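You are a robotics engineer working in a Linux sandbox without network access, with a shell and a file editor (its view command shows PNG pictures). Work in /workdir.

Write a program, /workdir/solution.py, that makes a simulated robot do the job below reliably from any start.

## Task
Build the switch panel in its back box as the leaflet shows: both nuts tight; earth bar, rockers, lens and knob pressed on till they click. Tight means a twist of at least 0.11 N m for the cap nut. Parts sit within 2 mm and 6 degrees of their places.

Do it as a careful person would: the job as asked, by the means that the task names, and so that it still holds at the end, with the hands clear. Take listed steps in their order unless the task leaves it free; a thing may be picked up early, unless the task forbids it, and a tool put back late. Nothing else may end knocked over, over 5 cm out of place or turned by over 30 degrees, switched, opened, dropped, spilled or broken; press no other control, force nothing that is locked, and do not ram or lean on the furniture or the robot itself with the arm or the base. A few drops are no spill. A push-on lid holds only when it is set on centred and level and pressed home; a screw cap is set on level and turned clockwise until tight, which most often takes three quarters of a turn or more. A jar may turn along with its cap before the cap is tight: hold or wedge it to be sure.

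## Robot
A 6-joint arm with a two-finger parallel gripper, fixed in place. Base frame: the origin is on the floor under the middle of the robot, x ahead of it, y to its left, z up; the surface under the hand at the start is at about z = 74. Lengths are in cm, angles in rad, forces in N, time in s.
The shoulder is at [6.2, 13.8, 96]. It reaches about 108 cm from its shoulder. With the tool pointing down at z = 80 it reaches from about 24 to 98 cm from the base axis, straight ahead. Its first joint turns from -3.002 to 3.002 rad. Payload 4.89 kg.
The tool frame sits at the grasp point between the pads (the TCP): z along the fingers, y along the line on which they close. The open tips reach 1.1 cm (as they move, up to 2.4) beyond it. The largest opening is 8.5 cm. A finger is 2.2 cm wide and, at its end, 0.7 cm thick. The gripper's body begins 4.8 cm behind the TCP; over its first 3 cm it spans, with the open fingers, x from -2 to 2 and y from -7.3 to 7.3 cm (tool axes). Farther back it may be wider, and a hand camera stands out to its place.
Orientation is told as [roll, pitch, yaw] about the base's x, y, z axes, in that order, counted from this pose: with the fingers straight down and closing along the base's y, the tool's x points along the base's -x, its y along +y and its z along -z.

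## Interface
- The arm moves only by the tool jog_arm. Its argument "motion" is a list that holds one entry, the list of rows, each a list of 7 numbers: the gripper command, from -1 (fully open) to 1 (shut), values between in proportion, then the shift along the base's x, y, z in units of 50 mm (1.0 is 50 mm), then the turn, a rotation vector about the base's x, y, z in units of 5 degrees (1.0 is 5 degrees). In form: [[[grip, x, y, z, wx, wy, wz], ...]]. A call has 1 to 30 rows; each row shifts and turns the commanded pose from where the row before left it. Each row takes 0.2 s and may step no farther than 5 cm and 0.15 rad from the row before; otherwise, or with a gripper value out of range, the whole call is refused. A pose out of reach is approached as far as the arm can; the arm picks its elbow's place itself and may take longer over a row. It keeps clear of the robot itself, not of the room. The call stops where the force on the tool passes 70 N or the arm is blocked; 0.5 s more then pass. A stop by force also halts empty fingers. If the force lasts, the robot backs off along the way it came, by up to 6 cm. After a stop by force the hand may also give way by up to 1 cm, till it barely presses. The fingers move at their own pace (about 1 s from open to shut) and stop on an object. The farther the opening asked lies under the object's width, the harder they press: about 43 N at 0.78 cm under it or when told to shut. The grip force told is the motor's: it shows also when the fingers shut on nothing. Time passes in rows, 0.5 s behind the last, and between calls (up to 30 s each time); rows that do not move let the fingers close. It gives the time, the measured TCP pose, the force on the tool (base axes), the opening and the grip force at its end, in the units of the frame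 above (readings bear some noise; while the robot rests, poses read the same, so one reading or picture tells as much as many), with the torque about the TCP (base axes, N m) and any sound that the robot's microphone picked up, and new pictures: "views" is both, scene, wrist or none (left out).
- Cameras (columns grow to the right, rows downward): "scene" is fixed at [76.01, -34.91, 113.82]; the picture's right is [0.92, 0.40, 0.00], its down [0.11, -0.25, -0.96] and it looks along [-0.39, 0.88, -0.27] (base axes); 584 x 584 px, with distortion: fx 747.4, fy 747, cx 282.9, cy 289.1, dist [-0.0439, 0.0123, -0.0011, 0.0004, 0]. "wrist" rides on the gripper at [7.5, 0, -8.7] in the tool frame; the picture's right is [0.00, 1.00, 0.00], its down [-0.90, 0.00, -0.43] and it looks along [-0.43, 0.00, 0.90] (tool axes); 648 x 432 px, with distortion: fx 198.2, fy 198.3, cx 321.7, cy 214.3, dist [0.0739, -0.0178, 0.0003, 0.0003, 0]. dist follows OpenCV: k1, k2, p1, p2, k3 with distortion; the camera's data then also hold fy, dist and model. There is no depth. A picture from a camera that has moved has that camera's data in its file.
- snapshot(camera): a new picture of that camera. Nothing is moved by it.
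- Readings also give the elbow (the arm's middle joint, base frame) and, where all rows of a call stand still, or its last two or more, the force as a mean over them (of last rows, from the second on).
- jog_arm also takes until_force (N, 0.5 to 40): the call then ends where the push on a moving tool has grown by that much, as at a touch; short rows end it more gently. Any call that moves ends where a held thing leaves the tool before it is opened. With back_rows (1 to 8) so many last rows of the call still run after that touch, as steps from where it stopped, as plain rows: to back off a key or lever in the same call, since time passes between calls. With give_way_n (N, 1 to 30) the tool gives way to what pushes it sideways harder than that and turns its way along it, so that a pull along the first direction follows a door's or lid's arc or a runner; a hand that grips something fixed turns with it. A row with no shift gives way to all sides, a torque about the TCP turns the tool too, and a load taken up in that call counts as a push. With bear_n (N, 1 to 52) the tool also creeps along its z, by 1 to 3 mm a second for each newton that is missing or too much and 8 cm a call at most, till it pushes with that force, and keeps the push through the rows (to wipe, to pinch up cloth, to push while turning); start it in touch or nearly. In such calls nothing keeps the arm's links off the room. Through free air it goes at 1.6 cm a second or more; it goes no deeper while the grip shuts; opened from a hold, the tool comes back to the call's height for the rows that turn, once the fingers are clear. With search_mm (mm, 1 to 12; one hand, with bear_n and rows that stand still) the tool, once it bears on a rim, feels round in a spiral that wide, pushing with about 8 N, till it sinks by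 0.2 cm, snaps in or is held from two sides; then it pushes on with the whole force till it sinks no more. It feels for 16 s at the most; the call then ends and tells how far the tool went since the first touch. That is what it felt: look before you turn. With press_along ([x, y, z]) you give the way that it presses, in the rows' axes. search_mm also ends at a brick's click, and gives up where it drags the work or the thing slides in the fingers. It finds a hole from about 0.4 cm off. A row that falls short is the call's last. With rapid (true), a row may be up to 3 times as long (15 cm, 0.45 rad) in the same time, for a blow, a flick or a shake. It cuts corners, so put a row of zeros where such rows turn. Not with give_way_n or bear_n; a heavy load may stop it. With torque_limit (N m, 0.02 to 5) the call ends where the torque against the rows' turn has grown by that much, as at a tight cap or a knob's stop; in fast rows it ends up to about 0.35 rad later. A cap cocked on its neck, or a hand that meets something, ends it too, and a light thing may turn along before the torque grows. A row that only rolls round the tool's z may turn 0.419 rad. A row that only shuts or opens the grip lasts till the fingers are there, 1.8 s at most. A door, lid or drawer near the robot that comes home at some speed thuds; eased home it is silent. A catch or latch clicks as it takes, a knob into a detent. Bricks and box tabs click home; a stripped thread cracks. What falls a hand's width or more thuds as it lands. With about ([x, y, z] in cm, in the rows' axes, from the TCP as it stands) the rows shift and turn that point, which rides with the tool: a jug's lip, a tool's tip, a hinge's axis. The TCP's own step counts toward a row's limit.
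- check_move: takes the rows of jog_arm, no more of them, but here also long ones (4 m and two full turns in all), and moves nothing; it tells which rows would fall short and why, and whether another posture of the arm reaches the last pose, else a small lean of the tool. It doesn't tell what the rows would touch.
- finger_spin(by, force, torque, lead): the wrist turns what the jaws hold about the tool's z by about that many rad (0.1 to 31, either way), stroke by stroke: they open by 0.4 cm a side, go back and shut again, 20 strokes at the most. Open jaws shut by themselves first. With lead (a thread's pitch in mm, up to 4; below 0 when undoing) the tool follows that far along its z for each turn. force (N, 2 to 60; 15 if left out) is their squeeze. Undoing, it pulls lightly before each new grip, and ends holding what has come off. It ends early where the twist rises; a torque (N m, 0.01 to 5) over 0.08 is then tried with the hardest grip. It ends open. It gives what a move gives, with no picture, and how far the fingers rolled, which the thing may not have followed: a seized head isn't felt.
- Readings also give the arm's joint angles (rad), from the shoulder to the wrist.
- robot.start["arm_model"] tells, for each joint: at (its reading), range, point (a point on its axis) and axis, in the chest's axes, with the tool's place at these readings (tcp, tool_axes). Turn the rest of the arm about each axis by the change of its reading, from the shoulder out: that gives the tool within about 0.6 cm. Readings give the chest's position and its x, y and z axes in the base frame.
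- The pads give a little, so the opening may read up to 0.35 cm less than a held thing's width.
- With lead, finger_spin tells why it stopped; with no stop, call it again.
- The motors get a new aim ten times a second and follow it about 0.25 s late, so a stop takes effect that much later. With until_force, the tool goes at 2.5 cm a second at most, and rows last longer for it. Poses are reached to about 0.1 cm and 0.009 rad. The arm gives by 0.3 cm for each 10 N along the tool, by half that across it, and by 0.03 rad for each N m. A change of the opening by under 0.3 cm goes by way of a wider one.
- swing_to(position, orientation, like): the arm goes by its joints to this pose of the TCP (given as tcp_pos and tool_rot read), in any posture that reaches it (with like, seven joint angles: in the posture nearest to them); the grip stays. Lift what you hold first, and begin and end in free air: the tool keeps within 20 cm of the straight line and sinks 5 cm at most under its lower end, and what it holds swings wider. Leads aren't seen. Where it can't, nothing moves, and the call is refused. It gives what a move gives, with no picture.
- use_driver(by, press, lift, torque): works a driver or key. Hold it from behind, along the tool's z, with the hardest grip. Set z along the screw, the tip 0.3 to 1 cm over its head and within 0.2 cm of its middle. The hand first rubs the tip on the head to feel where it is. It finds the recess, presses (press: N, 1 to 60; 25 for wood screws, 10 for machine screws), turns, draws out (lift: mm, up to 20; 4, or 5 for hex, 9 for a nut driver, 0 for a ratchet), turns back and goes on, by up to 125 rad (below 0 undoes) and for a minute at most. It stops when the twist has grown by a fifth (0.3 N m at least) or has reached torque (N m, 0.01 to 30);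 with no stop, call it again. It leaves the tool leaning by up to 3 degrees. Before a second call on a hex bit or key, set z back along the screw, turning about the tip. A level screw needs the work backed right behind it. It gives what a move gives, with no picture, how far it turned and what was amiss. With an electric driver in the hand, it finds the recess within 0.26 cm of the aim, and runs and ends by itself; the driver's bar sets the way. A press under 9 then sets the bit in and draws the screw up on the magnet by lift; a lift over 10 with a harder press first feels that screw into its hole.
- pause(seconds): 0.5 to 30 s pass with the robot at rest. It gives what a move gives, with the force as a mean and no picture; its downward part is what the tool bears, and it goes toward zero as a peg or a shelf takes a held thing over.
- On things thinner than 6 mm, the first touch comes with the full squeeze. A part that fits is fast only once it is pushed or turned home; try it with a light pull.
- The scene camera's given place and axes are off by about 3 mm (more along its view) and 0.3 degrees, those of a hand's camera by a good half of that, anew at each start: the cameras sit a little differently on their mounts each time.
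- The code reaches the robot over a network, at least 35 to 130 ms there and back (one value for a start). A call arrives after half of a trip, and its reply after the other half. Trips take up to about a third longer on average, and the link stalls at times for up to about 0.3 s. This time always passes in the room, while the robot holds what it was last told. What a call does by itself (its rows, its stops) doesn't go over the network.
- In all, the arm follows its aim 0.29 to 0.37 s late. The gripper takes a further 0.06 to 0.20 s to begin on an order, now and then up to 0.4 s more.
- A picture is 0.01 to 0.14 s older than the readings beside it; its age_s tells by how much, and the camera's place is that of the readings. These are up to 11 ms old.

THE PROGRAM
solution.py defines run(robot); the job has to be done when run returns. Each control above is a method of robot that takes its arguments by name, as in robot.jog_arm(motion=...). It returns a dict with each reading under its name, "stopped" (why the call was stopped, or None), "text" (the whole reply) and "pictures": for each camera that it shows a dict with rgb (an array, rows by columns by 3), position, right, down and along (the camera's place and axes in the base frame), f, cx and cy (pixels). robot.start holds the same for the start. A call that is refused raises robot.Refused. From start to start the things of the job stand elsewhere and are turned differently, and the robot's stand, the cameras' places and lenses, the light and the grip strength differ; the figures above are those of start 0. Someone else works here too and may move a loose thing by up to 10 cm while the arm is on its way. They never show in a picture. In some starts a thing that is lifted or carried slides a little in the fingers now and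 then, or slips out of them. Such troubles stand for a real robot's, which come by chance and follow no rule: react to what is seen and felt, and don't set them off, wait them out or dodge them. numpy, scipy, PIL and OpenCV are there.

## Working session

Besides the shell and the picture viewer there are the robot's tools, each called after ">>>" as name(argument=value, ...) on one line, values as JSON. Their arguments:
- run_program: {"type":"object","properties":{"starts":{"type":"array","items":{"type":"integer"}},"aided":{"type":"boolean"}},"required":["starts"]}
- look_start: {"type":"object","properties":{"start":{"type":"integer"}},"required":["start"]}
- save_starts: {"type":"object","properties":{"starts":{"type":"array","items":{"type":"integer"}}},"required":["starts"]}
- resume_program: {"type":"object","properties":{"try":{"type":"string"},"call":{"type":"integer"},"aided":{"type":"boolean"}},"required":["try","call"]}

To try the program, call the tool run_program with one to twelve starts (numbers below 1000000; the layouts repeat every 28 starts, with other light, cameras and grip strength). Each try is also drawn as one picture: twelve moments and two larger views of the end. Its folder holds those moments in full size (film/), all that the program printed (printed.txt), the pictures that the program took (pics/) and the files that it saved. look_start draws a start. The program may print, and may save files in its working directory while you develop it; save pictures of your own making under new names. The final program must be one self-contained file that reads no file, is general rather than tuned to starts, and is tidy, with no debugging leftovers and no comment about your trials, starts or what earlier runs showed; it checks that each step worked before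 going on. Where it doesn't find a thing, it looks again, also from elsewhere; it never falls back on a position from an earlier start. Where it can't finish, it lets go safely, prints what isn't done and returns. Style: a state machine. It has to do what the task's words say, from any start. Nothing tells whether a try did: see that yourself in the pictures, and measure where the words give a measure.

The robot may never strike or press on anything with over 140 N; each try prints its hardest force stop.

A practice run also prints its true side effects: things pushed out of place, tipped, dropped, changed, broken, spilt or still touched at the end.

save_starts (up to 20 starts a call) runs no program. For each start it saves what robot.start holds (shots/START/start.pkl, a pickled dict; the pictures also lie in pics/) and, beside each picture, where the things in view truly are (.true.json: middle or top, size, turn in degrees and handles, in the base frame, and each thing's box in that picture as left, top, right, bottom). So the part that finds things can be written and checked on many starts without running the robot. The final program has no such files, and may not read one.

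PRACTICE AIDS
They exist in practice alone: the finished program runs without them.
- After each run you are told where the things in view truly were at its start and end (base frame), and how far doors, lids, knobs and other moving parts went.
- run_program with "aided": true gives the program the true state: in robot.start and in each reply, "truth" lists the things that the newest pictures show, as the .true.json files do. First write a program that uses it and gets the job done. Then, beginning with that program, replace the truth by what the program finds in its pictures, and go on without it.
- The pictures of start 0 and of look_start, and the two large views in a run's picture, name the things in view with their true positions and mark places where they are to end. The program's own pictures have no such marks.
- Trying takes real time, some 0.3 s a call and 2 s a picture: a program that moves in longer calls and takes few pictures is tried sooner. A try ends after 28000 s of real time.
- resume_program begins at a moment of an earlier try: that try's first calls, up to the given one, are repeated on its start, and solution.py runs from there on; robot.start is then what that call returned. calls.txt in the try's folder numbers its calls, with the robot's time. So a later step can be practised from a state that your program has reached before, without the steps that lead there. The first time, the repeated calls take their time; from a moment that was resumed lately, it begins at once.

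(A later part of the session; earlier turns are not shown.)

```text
truly, at the start (base frame, cm): module grid middle [28.7, 46.1, 74.4], turned -48.0 degrees; lamp module middle [29.3, 74.7, 76.1], turned -56.0 degrees; switch module middle [23.6, 77.9, 75.7], turned -136.0 degrees; switch module middle [19.3, 69.8, 75.7], turned 3.0 degrees; switch module middle [35.4, 89.8, 75.7], turned 133.0 degrees; dimmer module middle [6.3, 71.5, 76.2], turned -126.0 degrees; outlet module middle [12.2, 74.6, 75.7], turned 70.0 degrees; cover plate middle [44.6, 66.5, 74.4], turned -43.0 degrees; earth bar middle [32.0, 55.1, 74.7], turned 137.0 degrees; cap nut middle [41.0, 42.9, 74.8], turned 125.0 degrees; cap nut middle [42.6, 37.8, 74.8], turned -109.0 degrees; rocker middle [50.6, 37.9, 74.7], turned 150.0 degrees; rocker middle [58.0, 43.1, 74.7], turned -86.0 degrees; rocker middle [62.2, 32.7, 74.7], turned 158.0 degrees; lamp lens middle [42.5, 31.9, 74.6], turned -17.0 degrees; dimmer knob middle [46.1, 27.8, 74.7], turned 141.0 degrees
truly, at the end (base frame, cm): module grid middle [28.7, 46.1, 74.4], turned -48.0 degrees; lamp module middle [29.3, 74.7, 76.1], turned -56.0 degrees; switch module middle [23.6, 77.9, 75.7], turned -136.0 degrees; switch module middle [19.3, 69.8, 75.7], turned 3.0 degrees; switch module middle [35.4, 89.8, 75.7], turned 133.0 degrees; dimmer module middle [6.3, 71.5, 76.2], turned -126.0 degrees; outlet module middle [12.2, 74.6, 75.7], turned 70.0 degrees; cover plate middle [44.6, 66.5, 74.4], turned -43.0 degrees; earth bar middle [32.0, 55.1, 74.7], turned 137.0 degrees; cap nut middle [41.0, 42.9, 74.8], turned 125.0 degrees; cap nut middle [42.6, 37.8, 74.8], turned -109.0 degrees; rocker middle [50.6, 37.9, 74.7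], turned 150.0 degrees; rocker middle [58.0, 43.1, 74.7], turned -86.0 degrees; rocker middle [62.2, 32.7, 74.7], turned 158.0 degrees; lamp lens middle [42.5, 31.9, 74.6], turned -17.0 degrees; dimmer knob middle [46.1, 27.8, 74.7], turned 141.0 degrees
 [44.25 66.15 96.  ] err [ 0.08 -0.17  0.2 ] [-0.005, -0.002, 0.787] F [-0.1, 0.6, -0.1] w 8.5 0.1 t 12.9
go [24.05 84.08 96.  ] err [-0.14 -0.26  0.1 ] [-0.005, -0.002, 0.785] F [0.6, -1.6, -0.5] w 8.5 0.1 t 15.0
go [37.18 59.08 92.  ] err [ 0.22 -0.34  0.14] [0.002, -0.003, 0.787] F [0.3, -0.4, 0.4] w 8.5 0.1 t 17.1
go [39.3 61.2 83.5] err [ 0.22 -0.21  0.  ] [-0.002, 0.0, 0.787] F [-0.1, 0.0, 1.3] w 8.5 0.1 t 18.4
go [35.05 61.2  83.5 ] err [ 0.14 -0.07  0.1 ] [-0.003, -0.003, 2.358] F [0.0, -0.7, -0.4] w 8.5 0.1 t 21.5
go [39.3  56.95 83.5 ] err [-0.05  0.06  0.04] [0.002, 0.0, -0.787] F [0.3, 0.2, 0.1] w 8.5 0.1 t 26.8
go [37.18 59.08 83.5 ] err [-0.05  0.21  0.03] [0.0, -0.529, 0.782] F [-0.1, -0.5, 0.5] w 8.5 0.1 t 29.9
go [37.18 59.08 88.  ] err [-0.1  -0.01  0.08] [0.004, -0.002, 0.781] F [-0.9, 0.4, 0.3] w 8.5 0.0 t 31.5
go [37.18 59.08 88.  ] err [-0.06 -0.01  0.05] [0.004, -0.002, 0.781] F [-0.3, -0.1, 0.3] w 8.5 0.0 t 32.4
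go [41.  42.9 88. ] err [-0.14  0.05  0.07] [0.0, -0.003, 1.344] F [-1.5, 0.8, -0.1] w 5.53 0.2 t 34.1
go [41.  42.9 81.1] err [-0.11  0.08 -0.11] [0.0, 0.002, 1.34] F [0.6, 0.4, 0.0] w 5.53 0.0 t 35.2
go [41.  42.9 88. ] err [-0.2   0.04 -0.11] [-0.002, -0.002, 1.34] F [-0.8, -0.4, 0.0] w 5.53 0.0 t 36.3
go [ 6.3 71.5 88. ] err [-0.11  0.31 -0.16] [-0.004, -0.002, 1.358] F [-0.3, 0.8, -0.6] w 5.53 0.1 t 39.1
go [ 6.3 71.5 83.9] err [-0.34  0.28 -0.24] [-0.002, -0.002, 1.356] F [0.9, 0.1, 1.2] w 5.53 0.0 t 40.0
go [ 6.3 71.5 88. ] err [-0.36  0.18 -0.09] [-0.002, -0.004, 1.356] F [0.3, -0.2, 0.4] w 5.53 0.0 t 40.9
go [50.6 37.9 88. ] err [0.01 0.28 0.03] [0.005, 0.003, 0.478] F [-0.3, -0.3, 0.2] w 5.53 0.0 t 44.4
go [50.6 37.9 80.9] err [ 0.09  0.23 -0.02] [0.003, 0.003, 0.48] F [0.1, 0.4, -0.6] w 5.53 0.1 t 45.5
go [50.6 37.9 88. ] err [0.02 0.06 0.21] [0.003, 0.002, 0.478] F [-0.8, 1.2, -1.1] w 5.53 0.0 t 46.6
go [46.1 27.8 88. ] err [-0.01  0.18  0.  ] [0.002, 0.004, -0.228] F [0.8, -0.7, -0.2] w 5.53 0.0 t 48.5
go [46.1 27.8 81. ] err [-0.09  0.17  0.12] [-0.002, 0.005, -0.227] F [0.8, 0.4, -1.0] w 5.53 0.0 t 49.6
go [46.1 27.8 88. ] err [-0.07  0.27 -0.01] [0.0, 0.002, -0.227] F [-0.8, 0.0, 0.2] w 5.53 0.1 t 50.7
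go [23.6 77.9 88. ] err [-0.12 -0.07 -0.14] [0.003, 0.002, 1.981] F [-0.1, 0.2, -0.5] w 5.53 0.1 t 54.6
go [23.6 77.9 82.9] err [ 0.01  0.07 -0.05] [0.004, -0.002, 1.978] F [0.0, 0.2, -0.4] w 5.53 0.0 t 55.7
go [23.6 77.9 95. ] err [ 0.01 -0.02 -0.09] [0.002, -0.003, 1.978] F [0.5, 0.4, -0.3] w 5.53 0.1 t 57.0

start 19: the program ran to its end; ended at 60 s after 30 calls; force stops 0; side effects: none; picture: runs/008_start19/film.png
truly, at the start (base frame, cm): module grid middle [42.5, 53.7, 74.4], turned -51.0 degrees; lamp module middle [40.0, 97.0, 76.1], turned -125.0 degrees; switch module middle [25.4, 60.8, 75.7], turned -65.0 degrees; switch module middle [16.2, 80.4, 75.7], turned 139.0 degrees; switch module middle [39.6, 86.6, 75.7], turned -158.0 degrees; dimmer module middle [24.8, 74.6, 76.2], turned 175.0 degrees; outlet module middle [19.5, 89.6, 75.7], turned -163.0 degrees; cover plate middle [53.0, 71.2, 74.4], turned -49.0 degrees; earth bar middle [61.4, 52.5, 74.7], turned -97.0 degrees; cap nut middle [38.5, 45.2, 74.8], turned 169.0 degrees; cap nut middle [47.7, 36.5, 74.8], turned -59.0 degrees; rocker middle [78.5, 52.2, 74.7], turned -142.0 degrees; rocker middle [53.3, 43.7, 74.7], turned 40.0 degrees; rocker middle [66.7, 60.1, 74.7], turned -140.0 degrees; lamp lens middle [55.6, 38.6, 74.6], turned 4.0 degrees; dimmer knob middle [28.8, 56.5, 74.7], turned 72.0 degrees
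truly, at the end (base frame, cm): module grid middle [42.5, 53.7, 74.4], turned -51.0 degrees; lamp module middle [40.0, 97.0, 76.1], turned -125.0 degrees; switch module middle [30.6, 67.4, 75.7], turned -65.0 degrees; switch module middle [16.2, 80.4, 75.7], turned 139.0 degrees; switch module middle [39.6, 86.6, 75.7], turned -158.0 degrees; dimmer module middle [24.8, 74.6, 76.2], turned 175.0 degrees; outlet module middle [19.5, 89.6, 75.7], turned -163.0 degrees; cover plate middle [53.0, 71.2, 74.4], turned -49.0 degrees; earth bar middle [61.4, 52.5, 74.7], turned -97.0 degrees; cap nut middle [38.5, 45.2, 74.8], turned 169.0 degrees; cap nut middle [47.7, 36.5, 74.8], turned -59.0 degrees; rocker middle [78.5, 52.2, 74.7], turned -142.0 degrees; rocker middle [53.3, 43.7, 74.7], turned 40.0 degrees; rocker middle [66.7, 60.1, 74.7], turned -140.0 degrees; lamp lens middle [55.6, 38.6, 74.6], turned 4.0 degrees; dimmer knob middle [28.8, 56.5, 74.7], turned 72.0 degrees
.9
go [52.65 70.85 96.  ] err [ 0.15 -0.05 -0.09] [-0.005, -0.001, 0.785] F [-1.1, 0.1, -0.7] w 8.52 0.1 t 16.0
go [30.42 82.46 96.  ] err [ 0.16  0.2  -0.2 ] [-0.004, -0.001, 0.785] F [-0.5, -0.7, -0.2] w 8.52 0.1 t 18.1
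go [45.58 63.78 92.  ] err [ 0.07  0.2  -0.15] [0.0, -0.002, 0.785] F [0.5, -0.5, 0.8] w 8.52 0.1 t 20.2
go [47.7 65.9 83.5] err [ 0.35  0.04 -0.13] [-0.002, 0.0, 0.785] F [-0.1, 0.0, -1.2] w 8.52 0.0 t 21.5
go [43.45 65.9  83.5 ] err [ 0.19 -0.16  0.02] [-0.002, -0.004, 2.358] F [-0.3, 0.2, -0.1] w 8.52 0.0 t 24.6
go [47.7  61.65 83.5 ] err [-0.01 -0.04  0.11] [0.0, 0.0, -0.787] F [0.2, 0.2, 0.0] w 8.52 0.0 t 29.9
go [45.58 63.78 83.5 ] err [ 0.    0.11 -0.02] [0.0, -0.525, 0.787] F [-0.2, -0.3, -0.3] w 8.52 0.1 t 33.0
go [45.58 63.78 88.  ] err [0.07 0.16 0.01] [-0.002, 0.004, 0.783] F [0.4, -0.9, -0.7] w 8.52 0.0 t 34.6
go [45.58 63.78 88.  ] err [ 0.06  0.18 -0.03] [-0.002, 0.002, 0.783] F [0.4, -0.3, 0.1] w 8.52 0.0 t 35.5
go [38.5 45.2 88. ] err [ 0.12 -0.22  0.26] [0.001, -0.002, 1.093] F [-0.1, 0.0, 0.5] w 5.51 0.0 t 38.2
go [38.5 45.2 81.1] err [0.15 0.18 0.06] [0.003, 0.0, 1.093] F [-0.4, -0.6, 0.1] w 5.51 0.1 t 39.3
go [38.5 45.2 88. ] err [0.15 0.21 0.12] [0.001, -0.002, 1.093] F [0.4, 0.1, -0.6] w 5.51 0.0 t 40.4
go [24.8 74.6 88. ] err [-0.01 -0.09 -0.32] [-0.002, 0.0, -0.101] F [-0.2, -0.8, -0.4] w 5.51 0.1 t 42.9
go [24.8 74.6 83.9] err [ 0.09  0.09 -0.23] [0.0, 0.002, -0.1] F [-1.2, 0.3, 0.7] w 5.51 0.2 t 43.8
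go [24.8 74.6 88. ] err [ 0.08  0.08 -0.14] [0.002, 0.001, -0.1] F [0.5, 0.4, -0.1] w 5.51 0.0 t 44.7
go [77.42 51.42 88.  ] err [0.11 0.02 0.33] [0.005, -0.003, 1.801] F [-0.1, -0.2, 0.4] w 5.51 0.2 t 48.2
go [77.42 51.42 80.9 ] err [0.27 0.19 0.23] [0.002, -0.002, 1.799] F [0.2, -1.7, 0.9] w 5.51 0.0 t 49.4
go [77.42 51.42 88.  ] err [ 0.01 -0.01  0.14] [0.002, -0.003, 1.799] F [-0.5, -0.1, 0.2] w 5.51 0.0 t 50.5
go [28.8 56.5 88. ] err [ 0.36  0.15 -0.25] [-0.003, 0.002, 0.943] F [0.0, -0.1, 0.3] w 5.51 0.0 t 53.4
go [28.8 56.5 81. ] err [ 0.16  0.47 -0.03] [-0.002, 0.003, 0.945] F [-0.5, -0.1, -0.1] w 5.51 0.1 t 54.5
go [28.8 56.5 88. ] err [0.42 0.18 0.12] [0.0, 0.001, 0.945] F [0.0, -0.1, 0.4] w 5.51 0.1 t 55.6
go [25.4 60.8 88. ] err [0.19 0.06 0.13] [0.002, 0.002, 0.466] F [-0.3, -0.1, 0.1] w 5.51 0.1 t 57.1
go [25.4 60.8 82.9] err [0.13 0.26 0.  ] [0.0, 0.004, 0.467] F [-1.2, 0.6, 0.1] w 5.51 0.0 t 58.2
go [25.4 60.8 95. ] err [-0.07  0.25  0.24] [0.001, 0.002, 0.467] F [-0.2, -0.4, -1.1] w 5.51 0.1 t 59.5

start 20: the program ran to its end; ended at 60 s after 30 calls; force stops 0; side effects: none; picture: runs/008_start20/film.png
truly, at the start (base frame, cm): module grid middle [35.2, 52.1, 74.4], turned -45.0 degrees; lamp module middle [59.1, 49.6, 76.1], turned 61.0 degrees; switch module middle [34.5, 91.2, 75.7], turned -35.0 degrees; switch module middle [28.3, 66.2, 75.7], turned -135.0 degrees; switch module middle [15.2, 78.4, 75.7], turned -29.0 degrees; dimmer module middle [16.5, 70.5, 76.2], turned -75.0 degrees; outlet module middle [28.6, 78.3, 75.7], turned 167.0 degrees; cover plate middle [44.2, 74.7, 74.4], turned -46.0 degrees; earth bar middle [62.2, 55.9, 74.7], turned -69.0 degrees; cap nut middle [31.9, 46.8, 74.8], turned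 -72.0 degrees; cap nut middle [28.7, 50.2, 74.8], turned -4.0 degrees; rocker middle [55.9, 27.3, 74.7], turned -131.0 degrees; rocker middle [52.4, 43.7, 74.7], turned 151.0 degrees; rocker middle [48.4, 34.9, 74.7], turned -15.0 degrees; lamp lens middle [43.7, 39.7, 74.6], turned -103.0 degrees; dimmer knob middle [62.6, 45.3, 74.7], turned 165.0 degrees
truly, at the end (base frame, cm): module grid middle [35.2, 52.1, 74.4], turned -45.0 degrees; lamp module middle [59.1, 49.6, 76.1], turned 61.0 degrees; switch module middle [34.5, 91.2, 75.7], turned -35.0 degrees; switch module middle [28.3, 66.2, 75.7], turned -135.0 degrees; switch module middle [15.2, 78.4, 75.7], turned -29.0 degrees; dimmer module middle [16.5, 70.5, 76.2], turned -75.0 degrees; outlet module middle [28.6, 78.3, 75.7], turned 167.0 degrees; cover plate middle [44.2, 74.7, 74.4], turned -46.0 degrees; earth bar middle [62.2, 55.9, 74.7], turned -69.0 degrees; cap nut middle [31.9, 46.8, 74.8], turned -72.0 degrees; cap nut middle [28.7, 50.2, 74.8], turned -4.0 degrees; rocker middle [55.9, 27.3, 74.7], turned -131.0 degrees; rocker middle [52.4, 43.7, 74.7], turned 151.0 degrees; rocker middle [48.4, 34.9, 74.7], turned -15.0 degrees; lamp lens middle [43.7, 39.7, 74.6], turned -103.0 degrees; dimmer knob middle [62.6, 45.3, 74.7], turned 165.0 degrees
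35 96.  ] err [ 0.08 -0.26  0.13] [0.002, 0.0, 0.785] F [-0.8, -0.5, 0.0] w 8.52 0.0 t 15.1
go [22.19 84.46 96.  ] err [ 0.06 -0.3   0.13] [0.003, 0.0, 0.785] F [-0.3, -0.3, -0.6] w 8.52 0.2 t 17.8
go [36.78 67.28 92.  ] err [0.07 0.03 0.09] [0.002, 0.0, 0.785] F [-0.7, -0.5, -0.7] w 8.52 0.1 t 20.5
go [38.9 69.4 83.5] err [-0.01 -0.02  0.23] [0.002, 0.0, 0.785] F [-0.1, 0.8, -0.3] w 8.52 0.1 t 21.8
go [34.65 69.4  83.5 ] err [ 0.01 -0.06  0.07] [0.002, -0.002, 2.36] F [-1.4, 0.1, -0.5] w 8.52 0.1 t 24.8
go [38.9  65.15 83.5 ] err [-0.1   0.08 -0.02] [0.003, -0.001, -0.786] F [0.2, -0.4, -0.2] w 8.52 0.1 t 31.0
go [36.78 67.28 83.5 ] err [-0.11  0.09 -0.12] [0.0, -0.524, 0.785] F [0.0, -0.5, 0.3] w 8.52 0.1 t 34.1
go [36.78 67.28 88.  ] err [-0.22  0.08  0.  ] [-0.002, 0.002, 0.783] F [-0.8, -0.2, -1.6] w 8.52 0.1 t 35.7
go [36.78 67.28 88.  ] err [-0.22  0.1   0.01] [-0.002, 0.002, 0.783] F [0.5, 0.1, -0.1] w 8.52 0.1 t 36.6
go [31.9 46.8 88. ] err [-0.13  0.03  0.01] [-0.002, -0.005, 0.614] F [0.7, 0.3, 0.2] w 5.53 0.1 t 38.4
go [31.9 46.8 81.1] err [ 0.01 -0.06 -0.07] [-0.003, -0.002, 0.614] F [-0.7, -0.4, -0.1] w 5.53 0.1 t 39.4
go [31.9 46.8 88. ] err [ 0.01  0.01 -0.22] [-0.002, -0.005, 0.614] F [0.8, 0.2, -0.8] w 5.53 0.1 t 40.5
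go [16.5 70.5 88. ] err [-0.09  0.2  -0.1 ] [0.0, 0.007, 1.502] F [0.0, 0.3, -0.2] w 5.53 0.0 t 42.5
go [16.5 70.5 83.9] err [ 0.17 -0.02 -0.17] [0.002, 0.002, 1.501] F [0.3, 0.4, -0.4] w 5.53 0.0 t 43.4
go [16.5 70.5 88. ] err [ 0.17  0.06 -0.14] [0.0, 0.0, 1.501] F [0.4, -0.1, 0.9] w 5.53 0.0 t 44.2
go [55.9 27.3 88. ] err [-0.22  0.12 -0.13] [-0.002, 0.004, -0.196] F [-0.6, 0.0, 0.1] w 5.53 0.1 t 47.6
go [55.9 27.3 80.9] err [-0.08  0.02  0.01] [-0.002, 0.004, -0.194] F [-0.1, 0.1, 0.5] w 5.53 0.0 t 48.7
go [55.9 27.3 88. ] err [-0.06  0.01 -0.06] [-0.002, 0.002, -0.194] F [-0.1, 0.3, 0.5] w 5.53 0.1 t 49.8
go [62.6 45.3 88. ] err [-0.06  0.25  0.13] [0.0, 0.001, 0.265] F [0.4, 0.3, -0.6] w 5.53 0.0 t 51.4
go [62.6 45.3 81. ] err [-0.23  0.14  0.07] [0.003, 0.002, 0.263] F [-0.2, 0.1, -0.3] w 5.53 0.1 t 52.5
go [62.6 45.3 88. ] err [-0.15  0.13  0.06] [0.003, -0.002, 0.264] F [0.0, -0.3, 0.4] w 5.53 0.1 t 53.6
go [32.25 83.99 88.  ] err [ 0.16  0.34 -0.22] [0.0, -0.003, 1.273] F [-0.2, -0.6, 0.6] w 5.53 0.1 t 57.3
go [32.25 83.99 82.9 ] err [0.06 0.34 0.06] [-0.002, -0.003, 1.273] F [0.4, 1.7, -1.3] w 5.53 0.1 t 59.2
go [32.25 83.99 95.  ] err [0.15 0.19 0.08] [-0.002, -0.005, 1.274] F [-0.5, 0.4, -0.8] w 5.53 0.0 t 60.4

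start 22: the program ran to its end; ended at 60 s after 30 calls; force stops 0; side effects: none; picture: runs/008_start22/film.png
truly, at the start (base frame, cm): module grid middle [44.4, -43.6, 74.4], turned -137.0 degrees; lamp module middle [61.8, -30.7, 76.1], turned 150.0 degrees; switch module middle [57.9, -42.4, 75.7], turned 102.0 degrees; switch module middle [78.3, -48.3, 75.7], turned -79.0 degrees; switch module middle [68.8, -44.7, 75.7], turned -172.0 degrees; dimmer module middle [56.8, -27.3, 76.2], turned -92.0 degrees; outlet module middle [38.3, -39.6, 75.7], turned 168.0 degrees; cover plate middle [57.1, -60.1, 74.4], turned -134.0 degrees; earth bar middle [25.0, -77.3, 74.7], turned -54.0 degrees; cap nut middle [51.1, -30.8, 74.8], turned -150.0 degrees; cap nut middle [36.9, -87.7, 74.8], turned -119.0 degrees; rocker middle [36.4, -75.1, 74.7], turned -20.0 degrees; rocker middle [39.0, -82.5, 74.7], turned -28.0 degrees; rocker middle [15.5, -76.0, 74.7], turned -103.0 degrees; lamp lens middle [25.4, -65.0, 74.6], turned -77.0 degrees; dimmer knob middle [29.5, -74.1, 74.7], turned 39.0 degrees
truly, at the end (base frame, cm): module grid middle [44.4, -43.6, 74.4], turned -137.0 degrees; lamp module middle [61.8, -30.7, 76.1], turned 150.0 degrees; switch module middle [57.9, -42.4, 75.7], turned 102.0 degrees; switch module middle [78.3, -48.3, 75.7], turned -79.0 degrees; switch module middle [68.8, -44.7, 75.7], turned -172.0 degrees; dimmer module middle [56.8, -27.3, 76.2], turned -92.0 degrees; outlet module middle [38.3, -39.6, 75.7], turned 168.0 degrees; cover plate middle [57.1, -60.1, 74.4], turned -134.0 degrees; earth bar middle [25.0, -77.3, 74.7], turned -54.0 degrees; cap nut middle [51.1, -30.8, 74.8], turned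 -150.0 degrees; cap nut middle [36.9, -87.7, 74.8], turned -119.0 degrees; rocker middle [36.4, -75.1, 74.7], turned -20.0 degrees; rocker middle [39.0, -82.5, 74.7], turned -28.0 degrees; rocker middle [15.5, -76.0, 74.7], turned -103.0 degrees; lamp lens middle [25.4, -65.0, 74.6], turned -77.0 degrees; dimmer knob middle [29.5, -74.1, 74.7], turned 39.0 degrees
, -0.784] F [-0.9, 0.3, -0.5] w 8.5 0.1 t 15.9
go [ 76.55 -39.95  96.  ] err [-0.04  0.01  0.21] [-0.002, 0.002, -0.784] F [-0.2, 0.2, -0.5] w 8.5 0.1 t 18.0
go [ 49.68 -52.68  92.  ] err [ 0.02 -0.02  0.06] [0.0, 0.002, -0.784] F [0.1, 0.1, 0.3] w 8.5 0.0 t 21.0
go [ 51.8 -54.8  83.5] err [-0.03 -0.   -0.09] [0.0, 0.004, -0.784] F [0.6, -0.9, -0.1] w 8.5 0.0 t 22.3
go [ 51.8  -50.55  83.5 ] err [ 0.02 -0.12 -0.01] [-0.002, -0.002, 0.789] F [0.0, -1.1, 0.5] w 8.5 0.0 t 25.4
go [ 47.55 -54.8   83.5 ] err [ 0.14  0.12 -0.06] [-0.002, -0.002, -2.358] F [0.1, -0.1, -0.1] w 8.5 0.2 t 30.8
go [ 49.68 -52.68  83.5 ] err [0.08 0.08 0.12] [0.0, -0.524, -0.789] F [-0.1, 0.1, 0.1] w 8.5 0.0 t 33.9
go [ 49.68 -52.68  88.  ] err [ 0.07 -0.05  0.02] [0.0, -0.002, -0.791] F [-0.3, -0.6, -0.1] w 8.5 0.0 t 35.5
go [ 49.68 -52.68  88.  ] err [ 0.06 -0.04 -0.02] [0.0, 0.0, -0.791] F [-1.0, 0.3, -0.6] w 8.5 0.0 t 36.4
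go [ 51.1 -30.8  88. ] err [ 0.    0.05 -0.03] [0.001, -0.003, -0.312] F [-0.2, 0.1, -0.1] w 5.52 0.1 t 38.9
go [ 51.1 -30.8  81.1] err [0.02 0.12 0.02] [0.001, -0.002, -0.312] F [0.4, 0.0, -0.1] w 5.52 0.1 t 40.0
go [ 51.1 -30.8  88. ] err [0.14 0.14 0.07] [0.001, -0.003, -0.312] F [0.5, -0.5, 0.1] w 5.52 0.1 t 41.2
go [ 56.8 -27.3  88. ] err [0.05 0.05 0.  ] [-0.006, 0.002, -0.831] F [-0.1, 0.3, -0.6] w 5.52 0.1 t 42.7
go [ 56.8 -27.3  83.9] err [ 0.01  0.03 -0.1 ] [-0.005, 0.002, -0.829] F [0.5, 0.9, -0.2] w 5.52 0.1 t 43.6
go [ 56.8 -27.3  88. ] err [-0.01  0.16 -0.19] [-0.004, 0.0, -0.829] F [0.5, 0.1, 0.1] w 5.52 0.1 t 44.5
go [ 36.4 -75.1  88. ] err [0.35 0.27 0.15] [0.001, -0.004, -0.695] F [-1.2, -0.8, 0.2] w 5.52 0.1 t 48.5
go [ 36.4 -75.1  80.9] err [0.31 0.23 0.1 ] [0.001, -0.004, -0.695] F [-0.3, -0.2, 0.7] w 5.52 0.0 t 50.5
go [ 36.4 -75.1  88. ] err [0.09 0.33 0.01] [0.001, -0.004, -0.695] F [-0.2, 0.5, -0.3] w 5.52 0.0 t 51.6
go [ 29.5 -74.1  88. ] err [0.08 0.09 0.1 ] [-0.002, -0.002, -1.089] F [0.5, -0.5, -0.4] w 5.52 0.0 t 53.0
go [ 29.5 -74.1  81. ] err [0.07 0.19 0.03] [-0.004, 0.0, -1.089] F [0.3, -0.1, 0.3] w 5.52 0.0 t 54.1
go [ 29.5 -74.1  88. ] err [0.07 0.08 0.25] [-0.004, -0.002, -1.089] F [0.4, 0.9, 0.4] w 5.52 0.1 t 55.2
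go [ 57.9 -42.4  88. ] err [0.06 0.33 0.15] [0.0, 0.002, -0.108] F [-0.2, -0.5, 0.9] w 5.52 0.1 t 58.0
go [ 57.9 -42.4  82.9] err [0.09 0.15 0.01] [-0.002, 0.002, -0.11] F [0.0, -0.4, -0.6] w 5.52 0.0 t 59.0
go [ 57.9 -42.4  95. ] err [-0.08  0.14 -0.05] [-0.002, 0.002, -0.11] F [-0.7, -1.2, -0.5] w 5.52 0.1 t 60.4

start 23: the program ran to its end; ended at 59 s after 30 calls; force stops 1, the hardest at 70 N; side effects: none; picture: runs/008_start23/film.png
truly, at the start (base frame, cm): module grid middle [34.7, 62.0, 74.4], turned -36.0 degrees; lamp module middle [46.9, 87.0, 76.1], turned 82.0 degrees; switch module middle [43.5, 65.1, 75.7], turned 43.0 degrees; switch module middle [41.5, 79.0, 75.7], turned -65.0 degrees; switch module middle [25.8, 76.1, 75.7], turned 180.0 degrees; dimmer module middle [16.1, 79.3, 76.2], turned -19.0 degrees; outlet module middle [35.2, 74.1, 75.7], turned -45.0 degrees; cover plate middle [58.7, 74.6, 74.4], turned -46.0 degrees; earth bar middle [75.5, 55.8, 74.7], turned -47.0 degrees; cap nut middle [59.8, 65.7, 74.8], turned -77.0 degrees; cap nut middle [54.0, 52.8, 74.8], turned 72.0 degrees; rocker middle [60.5, 33.9, 74.7], turned -13.0 degrees; rocker middle [66.0, 47.9, 74.7], turned -55.0 degrees; rocker middle [84.5, 47.5, 74.7], turned 164.0 degrees; lamp lens middle [66.5, 54.4, 74.6], turned 101.0 degrees; dimmer knob middle [63.4, 28.9, 74.7], turned -47.0 degrees
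truly, at the end (base frame, cm): module grid middle [34.7, 62.0, 74.4], turned -36.0 degrees; lamp module middle [46.9, 87.0, 76.1], turned 82.0 degrees; switch module middle [43.5, 65.1, 75.7], turned 43.0 degrees; switch module middle [41.5, 79.0, 75.7], turned -65.0 degrees; switch module middle [25.8, 76.1, 75.7], turned 180.0 degrees; dimmer module middle [16.1, 79.3, 76.2], turned -19.0 degrees; outlet module middle [35.2, 74.1, 75.7], turned -45.0 degrees; cover plate middle [58.7, 74.6, 74.4], turned -46.0 degrees; earth bar middle [75.5, 55.8, 74.7], turned -47.0 degrees; cap nut middle [59.8, 65.7, 74.8], turned -77.0 degrees; cap nut middle [54.0, 52.8, 74.8], turned 72.0 degrees; rocker middle [60.5, 33.9, 74.7], turned -13.0 degrees; rocker middle [66.0, 47.9, 74.7], turned -55.0 degrees; rocker middle [84.5, 47.5, 74.7], turned 164.0 degrees; lamp lens middle [66.5, 54.4, 74.6], turned 101.0 degrees; dimmer knob middle [63.4, 28.9, 74.7], turned -47.0 degrees
0.13  0.02] [0.004, -0.005, 0.785] F [-0.8, -0.3, 0.2] w 8.5 0.1 t 31.1
go [51.28 67.18 88.  ] err [-0.11  0.13 -0.01] [0.004, -0.003, 0.785] F [-0.4, 0.2, -0.1] w 8.5 0.1 t 32.1
go [59.8 65.7 88. ] err [-0.09  0.1   0.12] [0.004, 0.0, 0.302] F [0.8, -0.5, 0.5] w 5.52 0.1 t 33.6
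go [59.8 65.7 81.1] err [-0.1   0.01 -0.06] [0.004, -0.002, 0.302] F [-0.4, -0.1, 0.0] w 5.52 0.1 t 34.8
go [59.8 65.7 88. ] err [-0.17  0.08 -0.05] [0.004, -0.003, 0.302] F [0.0, -0.1, 0.3] w 5.52 0.1 t 35.9
go [16.1 79.3 88. ] err [ 0.16  0.05 -0.23] [0.005, 0.024, -0.409] F [13.4, -8.8, -4.6] w 5.52 0.0 t 38.9
STOP stopped in row 1: the force on the tool passed its limit at 70 N (the readings are from after the stop); the commanded pose is now the measured one t: 39.9
tcp_pos: [15.94, 79.52, 85.43]
tool_rot: [0.005, 0.058, -0.412]
ft_force: [0.2, -0.3, 0.6]
wrist_torque: [-0.01, -0.04, 0.01]
width: 5.52
grasp_force: 0.0
joint angles: [1.26, 0.855, 0.0, 1.093, 1.958, 1.513, 1.672]
elbow: [15.25, 30.79, 124.21]
joints allow a turn about the tool's z of: [1.396, -4.712]
chest position: [-0.01, 0.0, 96.03]
chest axes: [[1.0, 0.0003, 0.0], [-0.0003, 1.0, -0.0001], [0.0, 0.0001, 1.0]]
stops so far: 1, the hardest at 70 N
stopped in row 1: the force on the tool passed its limit at 70 N (the readings are from after the stop); the commanded pose is now the measured one
go [16.1 79.3 83.9] err [-0.16  0.22  1.53] [0.005, 0.058, -0.412] F [0.2, -0.3, 0.6] w 5.52 0.0 t 39.9
go [15.94 79.52 88.  ] err [0.16 0.01 0.02] [0.005, 0.049, -0.412] F [0.5, 0.3, 0.5] w 5.52 0.1 t 40.9
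go [60.5 33.9 88. ] err [-0.02  0.03 -0.04] [0.0, -0.011, 1.524] F [0.0, 0.2, -0.1] w 5.52 0.0 t 45.6
go [60.5 33.9 80.9] err [-0.06 -0.03 -0.16] [0.0, -0.012, 1.524] F [0.1, 0.0, -0.6] w 5.52 0.0 t 47.6
go [60.5 33.9 88. ] err [-0.04  0.12 -0.13] [-0.002, -0.012, 1.524] F [-0.3, 0.0, 0.1] w 5.52 0.0 t 48.8
go [63.4 28.9 88. ] err [ 0.01  0.05 -0.06] [0.002, -0.012, 0.377] F [0.0, 0.4, -0.2] w 5.52 0.1 t 51.3
go [63.4 28.9 81. ] err [ 0.09  0.07 -0.05] [0.002, -0.012, 0.377] F [-0.1, -0.3, 0.3] w 5.52 0.1 t 52.5
go [63.4 28.9 88. ] err [0.05 0.06 0.12] [0.002, -0.014, 0.377] F [0.8, -0.4, -0.1] w 5.52 0.0 t 53.7
go [43.5 65.1 88. ] err [ 0.09 -0.08  0.03] [0.003, -0.005, 1.929] F [-0.5, 0.2, -0.4] w 5.52 0.2 t 56.8
go [43.5 65.1 82.9] err [ 0.11 -0.04 -0.07] [0.004, -0.007, 1.928] F [0.2, 0.1, 0.4] w 5.52 0.1 t 57.9
go [43.5 65.1 95. ] err [-0.03  0.16  0.06] [-0.002, -0.009, 1.928] F [0.3, -0.6, 0.4] w 5.52 0.1 t 59.3

start 25: the program ran to its end; ended at 63 s after 30 calls; force stops 0; side effects: none; picture: runs/008_start25/film.png
truly, at the start (base frame, cm): module grid middle [38.9, 53.3, 74.4], turned 162.0 degrees; lamp module middle [31.6, 71.6, 76.1], turned 116.0 degrees; switch module middle [23.7, 73.6, 75.7], turned 77.0 degrees; switch module middle [28.2, 66.1, 75.7], turned -127.0 degrees; switch module middle [20.3, 78.4, 75.7], turned 131.0 degrees; dimmer module middle [19.6, 67.8, 76.2], turned 122.0 degrees; outlet module middle [39.0, 91.0, 75.7], turned -104.0 degrees; cover plate middle [56.1, 69.7, 74.4], turned -51.0 degrees; earth bar middle [70.5, 48.6, 74.7], turned -165.0 degrees; cap nut middle [79.6, 48.9, 74.8], turned -55.0 degrees; cap nut middle [57.6, 37.6, 74.8], turned 118.0 degrees; rocker middle [79.3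, 39.8, 74.7], turned -15.0 degrees; rocker middle [48.9, 41.5, 74.7], turned -130.0 degrees; rocker middle [60.6, 29.6, 74.7], turned -65.0 degrees; lamp lens middle [67.1, 34.0, 74.6], turned 159.0 degrees; dimmer knob middle [64.7, 51.4, 74.7], turned 55.0 degrees
truly, at the end (base frame, cm): module grid middle [38.9, 53.3, 74.4], turned 162.0 degrees; lamp module middle [31.6, 71.6, 76.1], turned 116.0 degrees; switch module middle [23.7, 73.6, 75.7], turned 77.0 degrees; switch module middle [28.2, 66.1, 75.7], turned -127.0 degrees; switch module middle [20.3, 78.4, 75.7], turned 131.0 degrees; dimmer module middle [19.6, 67.8, 76.2], turned 122.0 degrees; outlet module middle [39.0, 91.0, 75.7], turned -104.0 degrees; cover plate middle [56.1, 69.7, 74.4], turned -51.0 degrees; earth bar middle [70.5, 48.6, 74.7], turned -165.0 degrees; cap nut middle [79.6, 48.9, 74.8], turned -55.0 degrees; cap nut middle [57.6, 37.6, 74.8], turned 118.0 degrees; rocker middle [79.3, 39.8, 74.7], turned -15.0 degrees; rocker middle [48.9, 41.5, 74.7], turned -130.0 degrees; rocker middle [60.6, 29.6, 74.7], turned -65.0 degrees; lamp lens middle [67.1, 34.0, 74.6], turned 159.0 degrees; dimmer knob middle [64.7, 51.4, 74.7], turned 55.0 degrees
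w 8.52 0.0 t 13.1
go [55.75 69.35 96.  ] err [ 0.    0.   -0.14] [-0.002, 0.002, 0.785] F [-0.4, -0.5, -0.5] w 8.52 0.1 t 15.2
go [33.39 81.52 96.  ] err [ 0.1  -0.06  0.05] [0.0, 0.0, 0.785] F [0.1, -0.3, -1.1] w 8.52 0.0 t 17.9
go [48.68 62.28 92.  ] err [-0.09 -0.12  0.16] [0.0, 0.0, 0.785] F [0.0, -0.1, -0.2] w 8.52 0.0 t 20.6
go [50.8 64.4 83.5] err [ 0.01 -0.03  0.1 ] [0.0, 0.002, 0.785] F [0.3, -0.2, -0.1] w 8.52 0.0 t 21.9
go [46.55 64.4  83.5 ] err [ 0.03 -0.02  0.01] [-0.002, 0.0, 2.356] F [-0.5, 0.2, 0.2] w 8.52 0.0 t 25.0
go [50.8  60.15 83.5 ] err [-0.04  0.03 -0.01] [-0.002, -0.002, -0.789] F [-0.1, -1.3, 0.5] w 8.52 0.1 t 30.3
go [48.68 62.28 83.5 ] err [-0.06  0.12  0.02] [-0.002, -0.527, 0.787] F [-0.1, 0.5, 0.0] w 8.52 0.1 t 33.5
go [48.68 62.28 88.  ] err [-0.11  0.08 -0.05] [-0.004, 0.0, 0.785] F [0.8, 0.3, -0.6] w 8.52 0.1 t 35.2
go [48.68 62.28 88.  ] err [-0.09  0.09 -0.06] [-0.004, 0.0, 0.785] F [0.5, -0.2, -1.1] w 8.52 0.0 t 36.0
go [79.3 48.7 88. ] err [-0.03  0.09 -0.11] [0.007, -0.002, 1.272] F [0.2, -0.3, -0.2] w 5.5 0.1 t 38.3
go [79.3 48.7 81.1] err [-0.1   0.12  0.01] [0.002, -0.002, 1.272] F [0.0, 0.4, 0.5] w 5.5 0.1 t 39.4
go [79.3 48.7 88. ] err [-0.02  0.12 -0.05] [0.0, -0.003, 1.272] F [-0.3, 0.4, 0.0] w 5.5 0.0 t 40.5
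go [19.6 67.8 88. ] err [-0.1   0.05 -0.05] [-0.002, 0.002, 1.508] F [-0.6, 1.0, 0.2] w 5.5 0.1 t 44.0
go [19.6 67.8 83.9] err [-0.02  0.07 -0.05] [0.004, 0.0, 1.511] F [0.5, -0.4, -0.5] w 5.5 0.1 t 44.9
go [19.6 67.8 88. ] err [0.   0.07 0.01] [0.002, -0.002, 1.511] F [-0.4, 0.9, 0.2] w 5.5 0.0 t 45.8
go [79.3 39.8 88. ] err [ 0.01 -0.2  -0.09] [0.0, 0.007, -0.15] F [0.7, -0.2, -1.2] w 5.5 0.0 t 49.5
go [79.3 39.8 80.9] err [ 0.01 -0.08  0.06] [0.0, 0.004, -0.148] F [-0.3, -0.6, 0.3] w 5.5 0.2 t 50.5
go [79.3 39.8 88. ] err [0.02 0.01 0.1 ] [0.0, 0.002, -0.148] F [0.8, -0.2, 0.9] w 5.5 0.0 t 51.8
go [64.7 51.4 88. ] err [ 0.04 -0.05 -0.06] [-0.004, -0.002, 1.132] F [0.4, -0.6, -0.4] w 5.5 0.1 t 55.3
go [64.7 51.4 81. ] err [ 0.07 -0.1  -0.05] [-0.004, 0.0, 1.132] F [0.8, -0.2, -0.6] w 5.5 0.1 t 56.4
go [64.7 51.4 88. ] err [-0.05 -0.08 -0.17] [-0.005, -0.002, 1.132] F [-0.1, -0.8, 0.2] w 5.5 0.2 t 57.5
go [23.7 73.6 88. ] err [-0.06 -0.12 -0.01] [-0.002, -0.004, 1.459] F [-0.8, -0.3, -0.3] w 5.5 0.1 t 60.5
go [23.7 73.6 82.9] err [-0.03  0.02  0.04] [0.0, 0.0, 1.459] F [-0.8, -0.3, 0.1] w 5.5 0.1 t 61.5
go [23.7 73.6 95. ] err [ 0.04  0.02 -0.08] [0.0, -0.002, 1.459] F [-0.3, 0.8, -1.0] w 5.5 0.0 t 62.8

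start 26: the program ran to its end; ended at 64 s after 30 calls; force stops 0; side effects: none; picture: runs/008_start26/film.png
truly, at the start (base frame, cm): module grid middle [59.7, -4.1, 74.4], turned 97.0 degrees; lamp module middle [80.2, 10.3, 76.1], turned -85.0 degrees; switch module middle [72.9, 23.8, 75.7], turned 93.0 degrees; switch module middle [80.1, 27.5, 75.7], turned 8.0 degrees; switch module middle [59.5, 17.7, 75.7], turned -62.0 degrees; dimmer module middle [75.5, 16.9, 76.2], turned 43.0 degrees; outlet module middle [85.7, 18.5, 75.7], turned 114.0 degrees; cover plate middle [84.2, -6.6, 74.4], turned -91.0 degrees; earth bar middle [61.2, -28.3, 74.7], turned 136.0 degrees; cap nut middle [68.1, -30.2, 74.8], turned -99.0 degrees; cap nut middle [62.2, -42.2, 74.8], turned 151.0 degrees; rocker middle [67.8, -35.2, 74.7], turned -169.0 degrees; rocker middle [72.1, -25.6, 74.7], turned -129.0 degrees; rocker middle [67.3, -40.6, 74.7], turned -19.0 degrees; lamp lens middle [67.6, -1.3, 74.6], turned 131.0 degrees; dimmer knob middle [82.9, -21.0, 74.7], turned 46.0 degrees
truly, at the end (base frame, cm): module grid middle [59.7, -4.1, 74.4], turned 97.0 degrees; lamp module middle [80.2, 10.3, 76.1], turned -85.0 degrees; switch module middle [72.9, 23.8, 75.7], turned 93.0 degrees; switch module middle [80.1, 27.5, 75.7], turned 8.0 degrees; switch module middle [59.5, 17.7, 75.7], turned -62.0 degrees; dimmer module middle [75.5, 16.9, 76.2], turned 43.0 degrees; outlet module middle [85.7, 18.5, 75.7], turned 114.0 degrees; cover plate middle [84.2, -6.6, 74.4], turned -91.0 degrees; earth bar middle [61.2, -28.3, 74.7], turned 136.0 degrees; cap nut middle [68.1, -30.2, 74.8], turned -99.0 degrees; cap nut middle [62.2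, -42.2, 74.8], turned 151.0 degrees; rocker middle [67.8, -35.2, 74.7], turned -169.0 degrees; rocker middle [72.1, -25.6, 74.7], turned -129.0 degrees; rocker middle [67.3, -40.6, 74.7], turned -19.0 degrees; lamp lens middle [67.6, -1.3, 74.6], turned 131.0 degrees; dimmer knob middle [82.9, -21.0, 74.7], turned 46.0 degrees
0.1] w 8.54 0.0 t 10.0
go [83.7 -6.6 96. ] err [0.05 0.07 0.  ] [-0.002, 0.0, 0.0] F [0.1, 0.9, 0.3] w 8.54 0.1 t 12.2
go [83.7 21.4 96. ] err [-0.02 -0.09 -0.19] [0.0, 0.0, -0.002] F [0.2, -0.3, 0.6] w 8.54 0.1 t 15.3
go [73.7 -6.6 92. ] err [ 0.01  0.01 -0.05] [0.0, 0.0, 0.0] F [0.0, -0.2, 0.1] w 8.54 0.1 t 18.4
go [76.7 -6.6 83.5] err [-0.06  0.03  0.  ] [0.0, 0.0, 0.0] F [0.2, -0.8, 1.0] w 8.54 0.1 t 20.6
go [73.7 -3.6 83.5] err [-0.12  0.03  0.09] [-0.002, -0.002, 1.574] F [0.9, -0.2, 0.7] w 8.54 0.1 t 23.8
go [73.7 -9.6 83.5] err [-0.09  0.05  0.04] [-0.002, -0.002, -1.571] F [-0.3, -0.2, -0.8] w 8.54 0.0 t 29.2
go [73.7 -6.6 83.5] err [-0.06  0.01  0.05] [0.0, -0.522, 0.0] F [0.1, -0.9, 0.0] w 8.54 0.1 t 32.3
go [73.7 -6.6 88. ] err [-0.06  0.01  0.03] [-0.002, 0.0, 0.0] F [0.4, -0.1, -1.3] w 8.54 0.1 t 33.9
go [73.7 -6.6 88. ] err [-0.04  0.01  0.04] [-0.002, 0.0, 0.0] F [0.6, -0.1, -0.5] w 8.54 0.0 t 34.8
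go [ 68.1 -30.2  88. ] err [-0.09  0.03  0.17] [0.0, -0.004, 0.126] F [-0.8, -0.2, 0.7] w 5.49 0.1 t 37.7
go [ 68.1 -30.2  81.1] err [-0.04 -0.01  0.19] [0.002, -0.004, 0.126] F [0.7, -0.4, 0.0] w 5.49 0.1 t 38.8
go [ 68.1 -30.2  88. ] err [-0.25  0.14  0.19] [0.0, -0.005, 0.126] F [0.0, 0.1, -0.7] w 5.49 0.1 t 40.0
go [75.5 16.9 88. ] err [-0.08 -0.05  0.09] [-0.002, 0.002, 1.211] F [1.6, 0.2, -0.3] w 5.49 0.0 t 43.8
go [75.5 16.9 83.9] err [-0.13 -0.01  0.01] [0.0, 0.002, 1.211] F [-0.1, 0.1, 0.2] w 5.49 0.2 t 44.7
go [75.5 16.9 88. ] err [-0.21  0.    0.02] [-0.002, 0.002, 1.211] F [-0.3, 0.0, 0.1] w 5.49 0.0 t 45.7
go [ 67.8 -35.2  88. ] err [0.06 0.11 0.05] [0.002, 0.005, 1.002] F [0.3, -0.7, 0.1] w 5.49 0.0 t 49.8
go [ 67.8 -35.2  80.9] err [0.12 0.27 0.09] [0.0, 0.0, 1.002] F [0.2, -0.6, 0.4] w 5.49 0.1 t 50.9
go [ 67.8 -35.2  88. ] err [-0.01  0.13  0.06] [-0.002, 0.0, 1.002] F [0.6, -0.7, -0.6] w 5.49 0.1 t 53.0
go [ 82.9 -21.   88. ] err [-0.16  0.    0.07] [-0.005, 0.002, -0.707] F [-0.8, -0.1, -0.2] w 5.49 0.0 t 56.3
go [ 82.9 -21.   81. ] err [-0.12 -0.09 -0.01] [-0.002, 0.0, -0.707] F [0.0, -0.4, 0.1] w 5.49 0.1 t 57.4
go [ 82.9 -21.   88. ] err [-0.33 -0.26  0.19] [0.0, -0.002, -0.707] F [-0.2, 0.2, 1.0] w 5.49 0.1 t 58.6
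go [72.9 23.8 88. ] err [-0.28 -0.19 -0.02] [0.0, -0.005, -1.108] F [0.1, -0.9, -0.2] w 5.49 0.1 t 61.5
go [72.9 23.8 82.9] err [-0.11 -0.11  0.  ] [0.0, -0.002, -1.107] F [-0.2, -0.3, 0.6] w 5.49 0.1 t 62.7
go [72.9 23.8 95. ] err [ 0.04  0.04 -0.02] [0.002, -0.004, -1.107] F [-0.3, -0.1, -0.6] w 5.49 0.1 t 64.0
```

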